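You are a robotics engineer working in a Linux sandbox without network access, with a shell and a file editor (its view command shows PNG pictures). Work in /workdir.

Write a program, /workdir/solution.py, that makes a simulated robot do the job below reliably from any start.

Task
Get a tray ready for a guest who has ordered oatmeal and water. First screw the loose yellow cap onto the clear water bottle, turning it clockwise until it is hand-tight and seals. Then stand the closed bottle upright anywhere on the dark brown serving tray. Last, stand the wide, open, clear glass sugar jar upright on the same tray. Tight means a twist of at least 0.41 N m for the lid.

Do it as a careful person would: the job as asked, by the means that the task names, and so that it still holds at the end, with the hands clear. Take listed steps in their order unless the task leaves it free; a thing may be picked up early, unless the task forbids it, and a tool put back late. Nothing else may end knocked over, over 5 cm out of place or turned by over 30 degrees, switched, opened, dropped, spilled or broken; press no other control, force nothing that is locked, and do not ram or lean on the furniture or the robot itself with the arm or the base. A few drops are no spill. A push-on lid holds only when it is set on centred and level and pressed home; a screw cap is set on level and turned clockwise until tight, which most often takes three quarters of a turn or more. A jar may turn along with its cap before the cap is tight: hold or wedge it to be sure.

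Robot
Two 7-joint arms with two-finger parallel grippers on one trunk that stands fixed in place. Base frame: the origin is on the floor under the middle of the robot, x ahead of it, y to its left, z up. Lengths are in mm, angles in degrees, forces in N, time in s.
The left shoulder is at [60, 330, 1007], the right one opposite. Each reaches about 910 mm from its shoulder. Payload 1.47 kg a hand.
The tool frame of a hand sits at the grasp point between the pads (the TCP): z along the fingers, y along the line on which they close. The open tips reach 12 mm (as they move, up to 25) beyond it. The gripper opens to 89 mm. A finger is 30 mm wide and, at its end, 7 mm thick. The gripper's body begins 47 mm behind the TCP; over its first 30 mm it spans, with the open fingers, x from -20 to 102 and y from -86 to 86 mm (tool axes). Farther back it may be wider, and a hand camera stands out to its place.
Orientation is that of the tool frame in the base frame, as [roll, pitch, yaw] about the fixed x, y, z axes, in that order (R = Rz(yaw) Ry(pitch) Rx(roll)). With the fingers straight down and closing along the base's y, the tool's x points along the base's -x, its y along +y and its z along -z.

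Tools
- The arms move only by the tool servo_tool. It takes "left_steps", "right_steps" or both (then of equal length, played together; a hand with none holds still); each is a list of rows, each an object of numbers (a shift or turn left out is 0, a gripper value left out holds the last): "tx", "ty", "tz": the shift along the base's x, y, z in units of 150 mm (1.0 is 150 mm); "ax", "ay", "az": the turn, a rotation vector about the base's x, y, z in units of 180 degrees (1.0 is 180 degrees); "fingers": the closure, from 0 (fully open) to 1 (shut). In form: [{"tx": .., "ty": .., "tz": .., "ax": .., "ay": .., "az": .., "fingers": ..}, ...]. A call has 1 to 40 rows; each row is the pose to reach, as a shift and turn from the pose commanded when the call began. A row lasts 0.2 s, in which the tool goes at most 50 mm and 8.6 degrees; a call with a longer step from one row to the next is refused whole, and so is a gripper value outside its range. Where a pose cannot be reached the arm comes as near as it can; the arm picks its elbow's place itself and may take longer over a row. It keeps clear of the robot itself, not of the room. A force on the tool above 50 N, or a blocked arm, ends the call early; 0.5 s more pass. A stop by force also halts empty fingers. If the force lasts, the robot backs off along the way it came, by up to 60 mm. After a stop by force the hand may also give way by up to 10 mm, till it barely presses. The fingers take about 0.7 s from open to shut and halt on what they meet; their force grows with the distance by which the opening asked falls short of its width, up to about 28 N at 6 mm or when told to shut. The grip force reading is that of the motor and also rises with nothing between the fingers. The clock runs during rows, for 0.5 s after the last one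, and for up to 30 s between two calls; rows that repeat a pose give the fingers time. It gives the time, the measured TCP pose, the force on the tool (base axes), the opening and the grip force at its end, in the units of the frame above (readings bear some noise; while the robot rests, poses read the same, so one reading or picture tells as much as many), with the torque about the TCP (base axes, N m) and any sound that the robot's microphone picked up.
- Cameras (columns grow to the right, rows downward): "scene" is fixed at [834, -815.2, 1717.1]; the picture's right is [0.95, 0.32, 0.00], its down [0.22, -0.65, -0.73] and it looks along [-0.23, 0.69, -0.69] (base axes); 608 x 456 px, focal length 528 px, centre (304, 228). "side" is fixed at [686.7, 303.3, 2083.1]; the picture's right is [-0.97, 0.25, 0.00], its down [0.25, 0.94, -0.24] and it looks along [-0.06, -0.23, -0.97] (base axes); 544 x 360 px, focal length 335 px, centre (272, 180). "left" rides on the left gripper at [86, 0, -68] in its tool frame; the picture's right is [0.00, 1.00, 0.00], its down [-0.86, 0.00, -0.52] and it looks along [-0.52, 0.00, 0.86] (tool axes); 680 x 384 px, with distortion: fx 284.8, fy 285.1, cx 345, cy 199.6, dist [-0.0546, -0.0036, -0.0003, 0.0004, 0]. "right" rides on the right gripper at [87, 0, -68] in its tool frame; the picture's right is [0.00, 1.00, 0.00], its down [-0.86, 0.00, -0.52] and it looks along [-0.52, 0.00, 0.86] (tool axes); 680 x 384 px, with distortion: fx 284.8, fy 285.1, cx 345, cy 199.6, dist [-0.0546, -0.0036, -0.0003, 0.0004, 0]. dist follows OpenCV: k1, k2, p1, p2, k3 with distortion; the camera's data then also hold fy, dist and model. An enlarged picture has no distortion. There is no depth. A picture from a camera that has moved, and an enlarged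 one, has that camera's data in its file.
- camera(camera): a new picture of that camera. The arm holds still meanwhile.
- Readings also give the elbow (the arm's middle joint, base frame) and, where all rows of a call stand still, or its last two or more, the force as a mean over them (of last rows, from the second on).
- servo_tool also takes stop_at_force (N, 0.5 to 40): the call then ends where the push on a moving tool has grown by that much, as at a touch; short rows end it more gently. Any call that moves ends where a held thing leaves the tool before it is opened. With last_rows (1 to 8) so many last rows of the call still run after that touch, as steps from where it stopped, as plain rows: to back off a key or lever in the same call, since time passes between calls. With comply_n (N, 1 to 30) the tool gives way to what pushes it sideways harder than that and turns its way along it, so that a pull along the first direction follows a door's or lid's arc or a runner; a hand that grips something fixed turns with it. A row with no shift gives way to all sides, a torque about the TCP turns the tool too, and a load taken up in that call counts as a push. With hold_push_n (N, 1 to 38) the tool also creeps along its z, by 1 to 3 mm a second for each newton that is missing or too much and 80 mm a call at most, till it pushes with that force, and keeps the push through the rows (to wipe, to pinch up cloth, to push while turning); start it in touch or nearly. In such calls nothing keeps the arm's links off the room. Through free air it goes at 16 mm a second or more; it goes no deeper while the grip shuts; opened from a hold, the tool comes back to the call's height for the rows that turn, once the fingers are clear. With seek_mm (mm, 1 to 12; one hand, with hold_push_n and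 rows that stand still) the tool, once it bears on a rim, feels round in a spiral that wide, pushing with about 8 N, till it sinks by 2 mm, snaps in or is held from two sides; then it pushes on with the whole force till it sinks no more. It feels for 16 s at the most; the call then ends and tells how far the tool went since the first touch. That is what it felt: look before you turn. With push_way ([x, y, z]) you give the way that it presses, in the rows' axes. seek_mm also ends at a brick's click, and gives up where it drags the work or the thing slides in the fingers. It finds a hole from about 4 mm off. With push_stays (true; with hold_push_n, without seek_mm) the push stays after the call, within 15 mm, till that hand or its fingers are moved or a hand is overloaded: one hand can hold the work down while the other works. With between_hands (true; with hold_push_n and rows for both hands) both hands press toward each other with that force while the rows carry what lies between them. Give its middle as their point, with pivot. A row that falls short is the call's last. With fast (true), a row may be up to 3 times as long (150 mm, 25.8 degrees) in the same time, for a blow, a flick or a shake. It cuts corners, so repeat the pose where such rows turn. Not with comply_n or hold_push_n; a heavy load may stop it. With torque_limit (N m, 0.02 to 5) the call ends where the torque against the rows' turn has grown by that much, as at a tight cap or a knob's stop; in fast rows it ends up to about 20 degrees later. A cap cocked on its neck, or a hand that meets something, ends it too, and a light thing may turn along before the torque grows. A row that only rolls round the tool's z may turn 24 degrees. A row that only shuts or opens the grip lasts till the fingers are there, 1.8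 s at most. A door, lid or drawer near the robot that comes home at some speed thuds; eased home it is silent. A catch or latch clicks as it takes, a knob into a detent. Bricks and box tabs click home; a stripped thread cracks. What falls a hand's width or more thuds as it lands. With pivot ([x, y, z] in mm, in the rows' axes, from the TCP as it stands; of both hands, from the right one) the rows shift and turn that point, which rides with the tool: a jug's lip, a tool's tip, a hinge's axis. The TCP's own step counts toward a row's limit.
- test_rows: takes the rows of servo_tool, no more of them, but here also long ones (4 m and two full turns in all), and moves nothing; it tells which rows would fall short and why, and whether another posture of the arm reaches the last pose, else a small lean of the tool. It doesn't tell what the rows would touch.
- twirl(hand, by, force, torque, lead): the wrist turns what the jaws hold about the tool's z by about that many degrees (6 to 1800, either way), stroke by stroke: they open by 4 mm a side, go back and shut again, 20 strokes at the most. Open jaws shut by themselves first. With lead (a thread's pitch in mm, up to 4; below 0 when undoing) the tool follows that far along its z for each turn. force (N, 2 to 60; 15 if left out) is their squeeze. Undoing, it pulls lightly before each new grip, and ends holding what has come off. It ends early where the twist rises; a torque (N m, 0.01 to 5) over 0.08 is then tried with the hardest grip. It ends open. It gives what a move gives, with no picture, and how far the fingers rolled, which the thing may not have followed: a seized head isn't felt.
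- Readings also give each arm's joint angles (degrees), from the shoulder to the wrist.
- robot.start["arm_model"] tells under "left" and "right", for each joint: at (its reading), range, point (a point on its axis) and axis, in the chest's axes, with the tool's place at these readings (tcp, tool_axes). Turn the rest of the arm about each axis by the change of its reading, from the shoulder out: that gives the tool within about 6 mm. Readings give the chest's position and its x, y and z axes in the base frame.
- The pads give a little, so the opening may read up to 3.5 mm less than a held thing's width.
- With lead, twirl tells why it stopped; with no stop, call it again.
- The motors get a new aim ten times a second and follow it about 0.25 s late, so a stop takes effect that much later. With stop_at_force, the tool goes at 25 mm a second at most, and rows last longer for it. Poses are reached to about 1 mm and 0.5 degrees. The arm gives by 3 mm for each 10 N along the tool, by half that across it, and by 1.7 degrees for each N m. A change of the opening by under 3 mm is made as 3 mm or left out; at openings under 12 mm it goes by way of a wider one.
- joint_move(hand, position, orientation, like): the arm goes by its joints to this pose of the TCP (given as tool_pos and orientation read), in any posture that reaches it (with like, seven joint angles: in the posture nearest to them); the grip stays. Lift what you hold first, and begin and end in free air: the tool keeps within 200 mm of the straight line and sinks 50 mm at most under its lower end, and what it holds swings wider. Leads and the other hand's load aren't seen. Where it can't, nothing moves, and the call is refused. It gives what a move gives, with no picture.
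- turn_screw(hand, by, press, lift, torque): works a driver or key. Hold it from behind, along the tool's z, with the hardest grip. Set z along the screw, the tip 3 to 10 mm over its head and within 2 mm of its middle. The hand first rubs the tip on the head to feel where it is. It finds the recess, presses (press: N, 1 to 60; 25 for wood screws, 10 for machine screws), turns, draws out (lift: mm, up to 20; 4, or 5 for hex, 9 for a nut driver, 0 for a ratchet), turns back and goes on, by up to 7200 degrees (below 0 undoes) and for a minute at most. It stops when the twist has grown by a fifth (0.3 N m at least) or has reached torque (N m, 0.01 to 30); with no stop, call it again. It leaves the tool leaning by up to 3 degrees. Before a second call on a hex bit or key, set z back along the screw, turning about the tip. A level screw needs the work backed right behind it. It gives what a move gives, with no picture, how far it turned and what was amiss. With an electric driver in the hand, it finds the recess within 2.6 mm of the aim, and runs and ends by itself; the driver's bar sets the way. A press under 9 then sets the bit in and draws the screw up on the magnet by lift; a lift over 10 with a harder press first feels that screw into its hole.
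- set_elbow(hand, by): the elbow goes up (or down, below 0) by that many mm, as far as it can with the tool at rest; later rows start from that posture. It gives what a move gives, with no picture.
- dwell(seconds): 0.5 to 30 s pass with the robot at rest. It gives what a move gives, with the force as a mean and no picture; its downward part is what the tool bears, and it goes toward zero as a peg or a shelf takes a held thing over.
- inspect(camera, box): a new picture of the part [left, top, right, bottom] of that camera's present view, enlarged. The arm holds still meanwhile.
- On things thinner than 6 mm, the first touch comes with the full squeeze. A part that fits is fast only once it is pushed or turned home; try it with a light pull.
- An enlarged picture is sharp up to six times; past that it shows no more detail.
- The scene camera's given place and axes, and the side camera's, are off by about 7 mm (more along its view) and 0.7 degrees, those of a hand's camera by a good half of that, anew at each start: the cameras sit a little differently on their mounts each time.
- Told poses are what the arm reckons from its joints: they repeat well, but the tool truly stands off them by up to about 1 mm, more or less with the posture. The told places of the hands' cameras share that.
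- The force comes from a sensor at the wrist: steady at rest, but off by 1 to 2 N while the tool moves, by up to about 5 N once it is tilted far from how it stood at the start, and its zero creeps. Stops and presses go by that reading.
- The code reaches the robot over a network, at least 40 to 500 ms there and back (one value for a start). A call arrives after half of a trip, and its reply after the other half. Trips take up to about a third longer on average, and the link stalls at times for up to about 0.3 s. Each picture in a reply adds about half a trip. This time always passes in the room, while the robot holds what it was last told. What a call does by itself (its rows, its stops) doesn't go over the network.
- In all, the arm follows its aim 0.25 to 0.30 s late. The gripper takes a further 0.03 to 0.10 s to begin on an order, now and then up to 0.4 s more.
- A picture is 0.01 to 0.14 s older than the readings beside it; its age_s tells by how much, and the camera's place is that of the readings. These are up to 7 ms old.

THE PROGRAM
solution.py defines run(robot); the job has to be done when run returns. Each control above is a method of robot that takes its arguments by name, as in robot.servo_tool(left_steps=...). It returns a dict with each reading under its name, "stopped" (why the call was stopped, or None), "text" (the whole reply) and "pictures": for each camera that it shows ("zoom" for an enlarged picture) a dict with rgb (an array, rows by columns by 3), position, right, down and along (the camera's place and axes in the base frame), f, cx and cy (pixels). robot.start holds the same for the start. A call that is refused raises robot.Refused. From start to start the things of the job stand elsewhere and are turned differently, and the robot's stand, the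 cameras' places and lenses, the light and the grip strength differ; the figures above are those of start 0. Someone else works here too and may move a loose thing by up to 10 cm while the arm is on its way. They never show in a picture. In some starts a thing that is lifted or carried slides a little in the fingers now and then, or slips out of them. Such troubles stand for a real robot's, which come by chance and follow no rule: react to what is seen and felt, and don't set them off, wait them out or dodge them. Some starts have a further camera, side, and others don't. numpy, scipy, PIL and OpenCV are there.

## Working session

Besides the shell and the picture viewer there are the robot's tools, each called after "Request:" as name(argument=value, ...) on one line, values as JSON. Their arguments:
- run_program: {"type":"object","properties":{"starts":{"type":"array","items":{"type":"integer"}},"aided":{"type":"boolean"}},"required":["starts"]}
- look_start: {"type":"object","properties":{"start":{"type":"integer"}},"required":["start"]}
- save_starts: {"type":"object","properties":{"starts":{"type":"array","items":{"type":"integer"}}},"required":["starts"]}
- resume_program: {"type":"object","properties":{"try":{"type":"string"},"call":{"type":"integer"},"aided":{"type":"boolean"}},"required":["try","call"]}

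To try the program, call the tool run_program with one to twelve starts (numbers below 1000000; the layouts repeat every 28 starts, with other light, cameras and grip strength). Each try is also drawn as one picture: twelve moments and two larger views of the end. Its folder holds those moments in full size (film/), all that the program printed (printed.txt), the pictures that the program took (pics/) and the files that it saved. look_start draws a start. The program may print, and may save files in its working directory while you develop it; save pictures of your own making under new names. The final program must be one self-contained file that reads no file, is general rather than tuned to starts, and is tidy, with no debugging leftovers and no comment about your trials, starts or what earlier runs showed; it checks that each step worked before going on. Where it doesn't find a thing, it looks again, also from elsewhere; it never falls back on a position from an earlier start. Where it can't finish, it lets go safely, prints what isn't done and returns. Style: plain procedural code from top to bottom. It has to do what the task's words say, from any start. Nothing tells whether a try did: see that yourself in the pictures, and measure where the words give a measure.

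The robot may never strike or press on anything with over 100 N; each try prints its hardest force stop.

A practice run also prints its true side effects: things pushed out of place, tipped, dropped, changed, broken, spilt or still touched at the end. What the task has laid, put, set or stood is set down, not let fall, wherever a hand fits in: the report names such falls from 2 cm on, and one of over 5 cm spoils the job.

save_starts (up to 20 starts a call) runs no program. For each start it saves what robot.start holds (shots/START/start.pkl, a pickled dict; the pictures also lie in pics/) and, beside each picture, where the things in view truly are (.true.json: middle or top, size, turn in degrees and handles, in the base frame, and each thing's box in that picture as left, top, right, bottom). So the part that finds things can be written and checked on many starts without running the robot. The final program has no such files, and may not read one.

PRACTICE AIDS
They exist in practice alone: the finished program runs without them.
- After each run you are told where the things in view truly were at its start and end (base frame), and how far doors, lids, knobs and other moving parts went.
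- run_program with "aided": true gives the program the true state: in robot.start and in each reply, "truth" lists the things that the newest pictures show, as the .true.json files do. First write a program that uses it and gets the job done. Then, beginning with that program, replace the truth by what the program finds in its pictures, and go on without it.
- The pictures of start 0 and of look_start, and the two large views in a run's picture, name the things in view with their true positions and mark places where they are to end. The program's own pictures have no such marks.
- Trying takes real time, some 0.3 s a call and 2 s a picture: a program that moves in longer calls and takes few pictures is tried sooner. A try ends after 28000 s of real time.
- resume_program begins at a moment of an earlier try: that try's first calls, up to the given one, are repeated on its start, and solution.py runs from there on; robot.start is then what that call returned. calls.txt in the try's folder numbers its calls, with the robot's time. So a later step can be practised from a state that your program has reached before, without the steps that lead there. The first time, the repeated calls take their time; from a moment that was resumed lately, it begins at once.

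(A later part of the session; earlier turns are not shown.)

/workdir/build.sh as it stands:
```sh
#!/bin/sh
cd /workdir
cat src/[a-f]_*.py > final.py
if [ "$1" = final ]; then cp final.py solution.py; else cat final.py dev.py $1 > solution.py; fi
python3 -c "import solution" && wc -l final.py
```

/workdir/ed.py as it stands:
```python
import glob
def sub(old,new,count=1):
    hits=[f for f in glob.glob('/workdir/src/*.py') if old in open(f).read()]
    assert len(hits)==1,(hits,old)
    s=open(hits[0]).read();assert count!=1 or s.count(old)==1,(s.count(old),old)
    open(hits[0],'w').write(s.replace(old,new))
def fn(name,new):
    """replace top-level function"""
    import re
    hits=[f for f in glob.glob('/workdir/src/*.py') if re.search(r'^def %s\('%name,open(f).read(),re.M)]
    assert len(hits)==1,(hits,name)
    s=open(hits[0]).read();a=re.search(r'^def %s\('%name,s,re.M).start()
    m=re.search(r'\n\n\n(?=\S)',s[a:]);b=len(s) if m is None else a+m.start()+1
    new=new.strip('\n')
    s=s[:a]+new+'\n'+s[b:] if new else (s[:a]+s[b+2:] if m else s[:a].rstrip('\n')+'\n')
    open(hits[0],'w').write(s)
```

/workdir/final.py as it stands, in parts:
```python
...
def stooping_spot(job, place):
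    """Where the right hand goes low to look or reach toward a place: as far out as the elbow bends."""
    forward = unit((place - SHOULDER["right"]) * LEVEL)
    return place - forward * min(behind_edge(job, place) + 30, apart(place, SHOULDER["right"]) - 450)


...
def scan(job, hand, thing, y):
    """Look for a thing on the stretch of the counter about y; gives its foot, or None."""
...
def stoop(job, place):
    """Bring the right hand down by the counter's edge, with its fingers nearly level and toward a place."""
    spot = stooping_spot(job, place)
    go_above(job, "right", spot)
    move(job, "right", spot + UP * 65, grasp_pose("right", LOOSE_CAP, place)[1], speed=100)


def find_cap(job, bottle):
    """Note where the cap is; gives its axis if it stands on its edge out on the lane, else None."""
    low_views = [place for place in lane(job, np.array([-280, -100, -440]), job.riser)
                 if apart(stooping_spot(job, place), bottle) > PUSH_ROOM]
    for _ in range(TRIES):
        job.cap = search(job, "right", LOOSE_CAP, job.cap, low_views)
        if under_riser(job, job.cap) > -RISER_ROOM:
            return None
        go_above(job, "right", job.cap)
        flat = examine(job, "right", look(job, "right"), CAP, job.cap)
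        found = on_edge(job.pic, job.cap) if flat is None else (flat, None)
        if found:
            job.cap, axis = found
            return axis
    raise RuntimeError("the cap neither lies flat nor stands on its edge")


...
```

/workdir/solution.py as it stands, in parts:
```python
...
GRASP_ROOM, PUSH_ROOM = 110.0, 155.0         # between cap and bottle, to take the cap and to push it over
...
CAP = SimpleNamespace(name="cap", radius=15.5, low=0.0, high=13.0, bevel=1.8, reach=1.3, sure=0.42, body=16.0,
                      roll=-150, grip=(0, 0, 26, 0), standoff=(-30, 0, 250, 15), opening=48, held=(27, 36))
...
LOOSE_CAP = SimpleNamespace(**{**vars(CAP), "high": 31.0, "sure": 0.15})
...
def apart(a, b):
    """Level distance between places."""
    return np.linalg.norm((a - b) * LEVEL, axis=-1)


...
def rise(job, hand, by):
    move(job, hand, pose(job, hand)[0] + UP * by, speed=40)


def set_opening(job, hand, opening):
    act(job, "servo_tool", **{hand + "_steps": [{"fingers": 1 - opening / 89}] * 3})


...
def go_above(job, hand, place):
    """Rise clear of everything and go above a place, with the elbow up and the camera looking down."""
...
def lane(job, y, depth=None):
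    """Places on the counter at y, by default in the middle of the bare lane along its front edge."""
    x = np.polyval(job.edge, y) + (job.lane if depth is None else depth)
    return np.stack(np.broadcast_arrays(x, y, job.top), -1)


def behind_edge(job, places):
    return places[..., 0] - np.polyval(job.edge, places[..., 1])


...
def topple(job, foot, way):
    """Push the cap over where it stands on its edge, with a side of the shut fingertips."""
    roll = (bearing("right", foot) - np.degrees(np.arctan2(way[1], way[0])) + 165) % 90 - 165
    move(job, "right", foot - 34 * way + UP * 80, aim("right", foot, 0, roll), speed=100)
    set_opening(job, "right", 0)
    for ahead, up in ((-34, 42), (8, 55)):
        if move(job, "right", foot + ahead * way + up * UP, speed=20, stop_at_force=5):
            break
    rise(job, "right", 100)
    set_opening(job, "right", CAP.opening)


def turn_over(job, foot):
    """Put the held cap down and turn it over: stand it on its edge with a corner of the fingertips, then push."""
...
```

Request:
run_program(starts=[39,16,5,3], aided=true)

```text
start 39: the program ran to its end; ended at 317 s after 187 calls; force stops 0; side effects: none; picture: runs/032_start39/film.png
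truly, at the start (base frame, mm): water bottle middle [721.0, 16.0, 979.0], turned 43.0 degrees; serving tray middle [681.0, 254.0, 881.0], turned -176.0 degrees; brown sugar jar middle [739.0, -329.0, 997.0], turned 17.0 degrees; lid middle [555.0, -69.0, 879.0], turned 178.0 degrees
truly, at the end (base frame, mm): water bottle middle [557.0, -26.0, 979.0], turned 36.0 degrees; serving tray middle [681.0, 254.0, 881.0], turned -176.0 degrees; brown sugar jar middle [741.0, -329.0, 997.0], turned 16.0 degrees; lid middle [557.0, -26.0, 1082.0], turned -83.0 degrees; foam bowl middle [749.0, -156.0, 1048.0], turned -8.0 degrees; foam bowl middle [749.0, -156.0, 1042.0], turned -8.0 degrees; foam bowl middle [749.0, -155.0, 1035.0], turned -8.0 degrees; foam bowl middle [749.0, -156.0, 1029.0], turned -8.0 degrees; foam bowl middle [749.0, -156.0, 1022.0], turned -8.0 degrees; foam bowl middle [749.0, -156.0, 1016.0], turned -8.0 degrees; foam bowl middle [749.0, -156.0, 1010.0], turned -8.0 degrees; foam bowl middle [749.0, -156.0, 1003.0], turned -8.0 degrees; foam bowl middle [749.0, -156.0, 997.0], turned -8.0 degrees; foam bowl middle [749.0, -156.0, 990.0], turned -8.0 degrees; foam bowl middle [749.0, -156.0, 984.0], turned -8.0 degrees; foam bowl middle [749.0, -156.0, 978.0], turned -8.0 degrees
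truly, parts that move: berry flakes knob turns from 0 (shut) to 360 (open) degrees: 0 at the start, 0 to 0 on the way, 0 at the end; fruit rings knob turns from 0 (shut) to 360 (open) degrees: 0 at the start, 0 to 0 on the way, 0 at the end; raisin flakes knob turns from 0 (shut) to 360 (open) degrees: 0 at the start, 0 to 0 on the way, 0 at the end; oatmeal kettle dial turns from 0 (shut) to 140 (open) degrees: 70 at the start, 70 to 70 on the way, 70 at the end
The cap is tight: it bears 0.58 N m.

start 16: the program ran to its end; ended at 310 s after 197 calls; force stops 0; side effects: none; picture: runs/032_start16/film.png
truly, at the start (base frame, mm): water bottle middle [580.0, 43.0, 964.0], turned -16.0 degrees; serving tray middle [659.0, 424.0, 867.0], turned -46.0 degrees; brown sugar jar middle [688.0, -396.0, 983.0], turned -111.0 degrees; lid middle [527.0, -74.0, 864.0], turned 178.0 degrees; foam bowl middle [719.0, -160.0, 1034.0], turned -7.0 degrees; foam bowl middle [719.0, -160.0, 1027.0], turned -7.0 degrees; foam bowl middle [719.0, -160.0, 1021.0], turned -7.0 degrees; foam bowl middle [719.0, -160.0, 1014.0], turned -7.0 degrees; foam bowl middle [719.0, -160.0, 1008.0], turned -7.0 degrees; foam bowl middle [719.0, -160.0, 1002.0], turned -7.0 degrees; foam bowl middle [719.0, -160.0, 995.0], turned -7.0 degrees; foam bowl middle [719.0, -160.0, 989.0], turned -7.0 degrees; foam bowl middle [719.0, -160.0, 982.0], turned -7.0 degrees; foam bowl middle [719.0, -160.0, 976.0], turned -7.0 degrees; foam bowl middle [719.0, -160.0, 970.0], turned -7.0 degrees; foam bowl middle [719.0, -160.0, 963.0], turned -7.0 degrees
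truly, at the end (base frame, mm): water bottle middle [533.0, 11.0, 964.0], turned -20.0 degrees; serving tray middle [659.0, 424.0, 867.0], turned -46.0 degrees; brown sugar jar middle [688.0, -396.0, 983.0], turned -111.0 degrees; lid middle [533.0, 11.0, 1068.0], turned -80.0 degrees; foam bowl middle [722.0, -160.0, 1034.0], turned -8.0 degrees; foam bowl middle [722.0, -160.0, 1027.0], turned -8.0 degrees; foam bowl middle [722.0, -160.0, 1021.0], turned -8.0 degrees; foam bowl middle [722.0, -160.0, 1014.0], turned -8.0 degrees; foam bowl middle [722.0, -160.0, 1008.0], turned -8.0 degrees; foam bowl middle [722.0, -160.0, 1002.0], turned -8.0 degrees; foam bowl middle [722.0, -160.0, 995.0], turned -8.0 degrees; foam bowl middle [722.0, -160.0, 989.0], turned -8.0 degrees; foam bowl middle [722.0, -160.0, 982.0], turned -8.0 degrees; bowl riser middle [717.0, -260.0, 893.0], turned -93.0 degrees; foam bowl middle [722.0, -160.0, 976.0], turned -8.0 degrees; foam bowl middle [722.0, -160.0, 970.0], turned -8.0 degrees
truly, parts that move: berry flakes knob turns from 0 (shut) to 360 (open) degrees: 0 at the start, 0 to 0 on the way, 0 at the end; fruit rings knob turns from 0 (shut) to 360 (open) degrees: 0 at the start, 0 to 0 on the way, 0 at the end; oatmeal kettle dial turns from 0 (shut) to 140 (open) degrees: 70 at the start, 70 to 70 on the way, 70 at the end
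The cap is tight: it bears 0.59 N m.

start 5: the program ran to its end; ended at 301 s after 163 calls; force stops 0; side effects: none; picture: runs/032_start5/film.png
truly, at the start (base frame, mm): water bottle middle [687.0, 12.0, 962.0], turned 53.0 degrees; serving tray middle [697.0, 374.0, 864.0], turned -10.0 degrees; brown sugar jar middle [824.0, -325.0, 981.0], turned -81.0 degrees; lid middle [590.0, -75.0, 862.0], turned -178.0 degrees
truly, at the end (base frame, mm): water bottle middle [595.0, -93.0, 962.0], turned 37.0 degrees; serving tray middle [697.0, 374.0, 864.0], turned -10.0 degrees; brown sugar jar middle [824.0, -325.0, 981.0], turned -81.0 degrees; lid middle [595.0, -93.0, 1066.0], turned -93.0 degrees; foam bowl middle [788.0, -149.0, 1031.0], turned -4.0 degrees; foam bowl middle [788.0, -149.0, 1025.0], turned -4.0 degrees; foam bowl middle [788.0, -149.0, 1018.0], turned -4.0 degrees; foam bowl middle [788.0, -149.0, 1012.0], turned -4.0 degrees; foam bowl middle [788.0, -149.0, 1005.0], turned -4.0 degrees; foam bowl middle [788.0, -149.0, 999.0], turned -4.0 degrees; foam bowl middle [788.0, -149.0, 993.0], turned -4.0 degrees; foam bowl middle [788.0, -149.0, 986.0], turned -4.0 degrees; foam bowl middle [788.0, -149.0, 980.0], turned -4.0 degrees; foam bowl middle [788.0, -149.0, 973.0], turned -4.0 degrees; foam bowl middle [788.0, -149.0, 967.0], turned -4.0 degrees; foam bowl middle [788.0, -149.0, 961.0], turned -4.0 degrees
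truly, parts that move: berry flakes knob turns from 0 (shut) to 360 (open) degrees: 0 at the start, 0 to 0 on the way, 0 at the end; fruit rings knob turns from 0 (shut) to 360 (open) degrees: 0 at the start, 0 to 0 on the way, 0 at the end; raisin flakes knob turns from 0 (shut) to 360 (open) degrees: 0 at the start, 0 to 0 on the way, 0 at the end; oatmeal kettle dial turns from 0 (shut) to 140 (open) degrees: 70 at the start, 70 to 70 on the way, 70 at the end
The cap is tight: it bears 0.70 N m.

start 3: the program ran to its end; ended at 326 s after 186 calls; force stops 0; side effects: none; picture: runs/032_start3/film.png
truly, at the start (base frame, mm): water bottle middle [674.0, -61.0, 981.0], turned -164.0 degrees; serving tray middle [692.0, 275.0, 883.0], turned 82.0 degrees; brown sugar jar middle [665.0, -495.0, 999.0], turned 12.0 degrees; lid middle [536.0, -165.0, 881.0], turned 173.0 degrees; foam bowl middle [719.0, -268.0, 1050.0], turned -12.0 degrees; foam bowl middle [719.0, -268.0, 1044.0], turned -12.0 degrees; foam bowl middle [719.0, -268.0, 1037.0], turned -12.0 degrees; foam bowl middle [719.0, -268.0, 1031.0], turned -12.0 degrees; foam bowl middle [719.0, -268.0, 1024.0], turned -12.0 degrees; foam bowl middle [719.0, -268.0, 1018.0], turned -12.0 degrees; foam bowl middle [719.0, -268.0, 1011.0], turned -12.0 degrees
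truly, at the end (base frame, mm): water bottle middle [556.0, -47.0, 981.0], turned -172.0 degrees; serving tray middle [692.0, 275.0, 883.0], turned 82.0 degrees; brown sugar jar middle [665.0, -495.0, 999.0], turned 12.0 degrees; lid middle [556.0, -47.0, 1084.0], turned -88.0 degrees; foam bowl middle [719.0, -268.0, 1050.0], turned -12.0 degrees; foam bowl middle [719.0, -268.0, 1044.0], turned -12.0 degrees; foam bowl middle [719.0, -268.0, 1037.0], turned -12.0 degrees; foam bowl middle [719.0, -268.0, 1031.0], turned -12.0 degrees; foam bowl middle [719.0, -268.0, 1024.0], turned -12.0 degrees; foam bowl middle [719.0, -268.0, 1018.0], turned -12.0 degrees; foam bowl middle [719.0, -268.0, 1011.0], turned -12.0 degrees; foam bowl middle [719.0, -268.0, 1005.0], turned -12.0 degrees; foam bowl middle [719.0, -268.0, 999.0], turned -12.0 degrees; foam bowl middle [719.0, -268.0, 992.0], turned -12.0 degrees; foam bowl middle [719.0, -268.0, 986.0], turned -12.0 degrees; foam bowl middle [719.0, -268.0, 979.0], turned -12.0 degrees
truly, parts that move: fruit rings knob turns from 0 (shut) to 360 (open) degrees: 0 at the start, 0 to 0 on the way, 0 at the end; berry flakes knob turns from 0 (shut) to 360 (open) degrees: 0 at the start, 0 to 0 on the way, 0 at the end; raisin flakes knob turns from 0 (shut) to 360 (open) degrees: 0 at the start, 0 to 0 on the way, 0 at the end
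The cap is tight: it bears 0.60 N m.
```

```bash
cd /workdir && cp sol_027.py solution.py && for s in 39 16 5 3; do echo "== $s"; f=runs/032_start$s/log.txt; awk '/TRUE lid/{t=$0} /<module>.*TOUCH/{print} /PLACED/{print t; p=1} p&&/fetch_cap/{exit} p' $f | grep -v -E "go_above|NONE|open bottle| L \[|TRUE water" | sed 's/ q \[[^]]*\]//; s/  */ /g; s/\[ /[/g; s/close_bottle.//; s/ Mz [-0-9.]*//; s/stopped in //' | cut -c1-125 | head -20; done
```

```text
== 39
44 t77 <module>/move R [666.8 -168.5 898.3] F [-0.1 0. 1.1] w 31.2 28.0 ['row 29 (right hand): TOUCH']
 TRUE lid [679. -165. 873. 0.] yaw 165.0
PLACED
78 t114 search/stoop/move R [508.2 -291.3 937.6] F [0.1 0. 1.2] w 48.4 0.1 
80 SEE scan right cap ok q 0.74 [679.2 -165.3 872.7] exp [-2.6 -1.3 0. ] err [1.2 -1.3 0.7]
81 t116 draw_out/set_opening R [508.2 -291.2 937.6] F [0. 0.1 1.3] w 48.4 0.2 
84 t125 draw_out/stoop/move R [494. -214.3 937.8] F [0. 0.1 1.1] w 48.4 0.1 
86 SEE draw_out right cap ok q 0.74 [680.8 -164.3 872.7] exp [1.6 1. 0. ] err [2.8 -0.3 0.7]
87 t130 draw_out/move R [550.6 -199.7 903.6] F [0. 0.2 1.1] w 48.4 0.1 
88 t137 draw_out/move R [668. -166.8 897.3] F [-0.4 0.2 0.8] w 48.4 0.0 ['row 33 (right hand): TOUCH']
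89 t139 draw_out/set_opening R [668.1 -167. 897.6] F [-0.2 -0.1 1.2] w 31.2 27.4 
 TRUE lid [560. -196. 877. 0.] yaw 166.0
90 t145 draw_out/move R [549.9 -199.5 902.8] F [0.1 0. 0.9] w 31.2 28.2 
 TRUE lid [560. -196. 872. 0.] yaw 166.0
91 t147 draw_out/lower/move R [550.5 -199.5 897.9] F [0.1 0. 1.8] w 31.2 28.2 ['row 9 (right hand): TOUCH']
92 t149 draw_out/set_opening R [550.5 -199.5 897.9] F [0.2 0.1 1.2] w 48.0 0.1 
93 t152 draw_out/rise/move R [550.3 -199.3 998.4] F [-0.1 -0.2 1. ] w 48.0 0.1 
100 SEE scan right cap ok q 0.43 [562.9 -194.2 872.7] exp [0.7 -0.9 0. ] err [2.9 1.8 0.7]
103 SEE find_cap right cap ok q 0.67 [561.2 -194.6 872.7] exp [-1.7 -0.4 0. ] err [1.2 1.4 0.7]
== 16
44 t67 <module>/move R [592.9 -98.1 884.2] F [0. 0.3 -0.3] w 31.2 27.8 ['row 19 (right hand): TOUCH']
 TRUE lid [603. -93. 859. 0.] yaw 174.0
PLACED
54 SEE scan right cap ok q 0.41 [601.1 -95.1 858.1] exp [-0.9 -1.1 0. ] err [-2.9 -2.1 0.1]
91 SEE scan right cap ok q 0.39 [601.7 -94.1 858.1] exp [3.5 -1. 0. ] err [-2.3 -1.1 0.1]
92 t128 draw_out/set_opening R [511.2 -95.3 1223. ] F [-0.2 -0.1 -0.4] w 48.1 0.0 
94 t134 draw_out/stoop/move R [473.6 -151.3 923.3] F [0.1 0.3 -0.4] w 48.1 0.1 
96 SEE draw_out right cap ok q 0.74 [603.5 -93.5 858.1] exp [1.9 0.5 0. ] err [-0.5 -0.5 0.1]
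97 t139 draw_out/move R [529.4 -126.1 889. ] F [0. 0.1 -0.4] w 48.1 0.0 
98 t144 draw_out/move R [592.4 -98.6 882.9] F [-0.1 0.2 -0.3] w 48.1 0.1 
99 t145 draw_out/set_opening R [592.2 -98. 882.8] F [0.1 0.3 -0.2] w 31.2 27.6 
 TRUE lid [542. -120. 863. 0.] yaw 175.0
100 t149 draw_out/move R [530.1 -125.5 888.3] F [0.3 0.2 -0.4] w 31.2 28.0 
 TRUE lid [542. -120. 858. 0.] yaw 175.0
101 t151 draw_out/lower/move R [530. -125.1 882.9] F [0. 0.3 0.3] w 31.2 27.8 ['row 9 (right hand): TOUCH']
102 t153 draw_out/set_opening R [530. -125.1 882.9] F [0.1 0.4 -0.2] w 48.4 0.0 
103 t156 draw_out/rise/move R [529.4 -125.7 982.9] F [0. 0.4 -0.4] w 48.4 0.1 
110 SEE scan right cap ok q 0.43 [539. -121.7 858.1] exp [-1.2 -1.6 0. ] err [-3. -1.7 0.1]
113 SEE find_cap right cap ok q 0.65 [539.1 -121.8 858.1] exp [0.1 -0.1 0. ] err [-2.9 -1.8 0.1]
== 5
 TRUE lid [664. -356. 857. 0.] yaw 153.0
PLACED
56 SEE scan right cap ok q 0.36 [662.6 -350.8 856.3] exp [0.1 -0.8 0. ] err [-2.4 5.2 1.3]
57 t104 draw_out/set_opening R [586.6 -100.3 1221. ] F [0. -0.1 0.2] w 48.0 0.2 
59 t110 draw_out/stoop/move R [509.8 -344.6 922.1] F [0.7 -1. -0.4] w 48.0 0.1 
61 SEE draw_out right cap ok q 0.75 [664.1 -356.7 856.3] exp [1.5 -5.9 0. ] err [-0.9 -0.7 1.3]
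62 t116 draw_out/move R [590.9 -353.6 886.8] F [0.8 -0.9 -0.4] w 48.0 0.1 
63 t121 draw_out/move R [652.3 -356.5 882.1] F [0.5 -1. -0.2] w 48.0 0.0 
64 t122 draw_out/set_opening R [652.2 -356.3 882.2] F [0.7 -1. -0.1] w 31.2 28.4 
 TRUE lid [604. -354. 859. 1.] yaw 152.0
65 t126 draw_out/move R [590.4 -353.3 885.4] F [0.8 -1. -0.6] w 31.2 27.8 
 TRUE lid [604. -353. 855. 1.] yaw 152.0
66 t128 draw_out/lower/move R [591.2 -353.2 881.9] F [0.8 -1. -0.1] w 31.2 27.9 ['row 8 (right hand): TOUCH']
67 t130 draw_out/set_opening R [591.2 -353.2 881.9] F [0.5 -0.9 -0.5] w 48.3 0.1 
68 t133 draw_out/rise/move R [591. -353.2 982. ] F [0.6 -0.7 -0.9] w 48.3 0.1 
75 SEE scan right cap ok q 0.43 [604.9 -351.8 856.3] exp [-1. 1. 0.] err [0.9 1.2 1.3]
78 SEE find_cap right cap ok q 0.65 [603.2 -352.9 856.3] exp [-1.7 -1.1 0. ] err [-0.8 0.1 1.3]
== 3
 TRUE lid [636. -399. 875. 1.] yaw 146.0
PLACED
79 t127 search/stoop/move R [507.8 -290.1 940.1] F [-0.2 0.1 0.1] w 48.0 0.0 
81 SEE scan right cap ok q 0.75 [639.7 -397.8 875.3] exp [-0.9 0.2 0. ] err [3.7 1.2 1.3]
82 t129 draw_out/set_opening R [507.9 -289.9 940.3] F [-0.1 -0.2 0.4] w 48.0 0.0 
85 t138 draw_out/stoop/move R [506.5 -382.6 940.2] F [-0.1 0. 0.4] w 48.0 0.1 
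87 SEE draw_out right cap ok q 0.74 [636.8 -398.1 875.3] exp [-2.9 -0.3 0. ] err [0.8 0.9 1.3]
88 t142 draw_out/move R [501.6 -382.1 906.1] F [0. -0.1 0.5] w 48.0 0.0 
89 t150 draw_out/move R [624.7 -396.5 901. ] F [-0.1 0. 0.4] w 48.0 0.1 
90 t152 draw_out/set_opening R [624.5 -396.5 900.8] F [0. 0. 0.3] w 31.2 27.8 
 TRUE lid [514. -385. 880. 0.] yaw 147.0
91 t158 draw_out/move R [502. -383.4 905. ] F [0.1 -0.2 0.3] w 31.2 27.7 
 TRUE lid [514. -385. 874. 0.] yaw 147.0
92 t161 draw_out/lower/move R [501.7 -383.1 899.4] F [0. -0.1 0.9] w 31.2 28.0 ['row 8 (right hand): TOUCH']
93 t162 draw_out/set_opening R [501.7 -383.1 899.4] F [0.1 0. 0.4] w 48.4 0.0 
94 t166 draw_out/rise/move R [501.7 -383.2 999.3] F [-0.2 -0.1 0.1] w 48.4 0.1 
101 SEE scan right cap ok q 0.42 [516.8 -387.1 875.3] exp [-2.1 -3.3 0. ] err [2.8 -2.1 1.3]
104 SEE find_cap right cap ok q 0.65 [515.6 -386. 875.3] exp [-1.2 1.1 0. ] err [1.6 -1. 1.3]
```

```bash
cd /workdir && cat > e10.py <<'E'
from ed import *
fn('search','''def sweep(job, hand, thing, near):
    """Look for a thing from above, first near a place and then along the counter; gives its foot, or None."""
    for shift in ([0, 0, 0], [-50, 110, 0], [-50, -110, 0], [70, 220, 0], [70, -220, 0]):
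        place = near + shift
        place[1] = np.clip(place[1], *((-130, 560) if hand == "left" else (-460, 90)))
        go_above(job, hand, lane(job, place[1], np.clip(behind_edge(job, place) - 90, -30, 150)))
        found = scan(job, hand, thing, place[1])
        if found is not None:
            return found
    return None


def search(job, hand, thing, near):
    found = sweep(job, hand, thing, near)
    if found is None:
        raise RuntimeError(f"the {thing.name} is not to be seen standing on the counter")
    return found
''')
sub('''def find_cap(job, bottle):''','''def search_under_riser(job, bottle):
    """Find the cap from low down, at places clear of the bottle."""
    for place in lane(job, np.array([-280, -100, -440]), job.riser):
        if apart(stooping_spot(job, place), bottle) > PUSH_ROOM:
            stoop(job, place)
            found = scan(job, "right", CAP, place[1])
            if found is not None:
                return found
    raise RuntimeError("the cap is not to be seen on the counter or under the riser")


def find_cap(job, bottle):''')
sub('''    low_views = [place for place in lane(job, np.array([-280, -100, -440]), job.riser)
                 if apart(stooping_spot(job, place), bottle) > PUSH_ROOM]
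''','')
sub('''        job.cap = search(job, "right", LOOSE_CAP, job.cap, low_views)
''','''        seen = sweep(job, "right", LOOSE_CAP, job.cap)
        job.cap = search_under_riser(job, bottle) if seen is None else seen
''')
sub('''    set_opening(job, "right", CAP.opening)
    rise(job, "right", 100)
''','''    set_opening(job, "right", CAP.opening)
    rise(job, "right", 100)
    job.cap = job.cap + back
''')
E
python3 e10.py && ./build.sh final && python3 -c "import solution" && awk 'length>120' solution.py | wc -l; grep -nE "pickle|open\(|truth|_log" solution.py; grep -n "job.cap + back" solution.py; python3 - <<'E'
import ast,builtins,re
s=open('/workdir/solution.py').read(); t=ast.parse(s)
import solution
st={n.id for n in ast.walk(t) if isinstance(n,ast.Name) and isinstance(n.ctx,ast.Store)}|{a.arg for a in ast.walk(t) if isinstance(a,ast.arg)}|{n.name for n in ast.walk(t) if isinstance(n,(ast.FunctionDef,ast.ExceptHandler))}
ld={n.id for n in ast.walk(t) if isinstance(n,ast.Name) and isinstance(n.ctx,ast.Load)}
print('undefined',ld-st-set(dir(builtins))-set(dir(solution)),'unused',st-ld)
E
cp solution.py sol_033.py; cp -r src src_033; python3 -c "print([s%28 for s in (1009,1040,1071,1102,1131,1161,1191,1223,1253,1283,1313,1343)])"
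```

```text
873 final.py
0
682:    job.cap = job.cap + back
undefined set() unused {None, '_', 'run'}
[1, 4, 7, 10, 11, 13, 15, 19, 21, 23, 25, 27]
```

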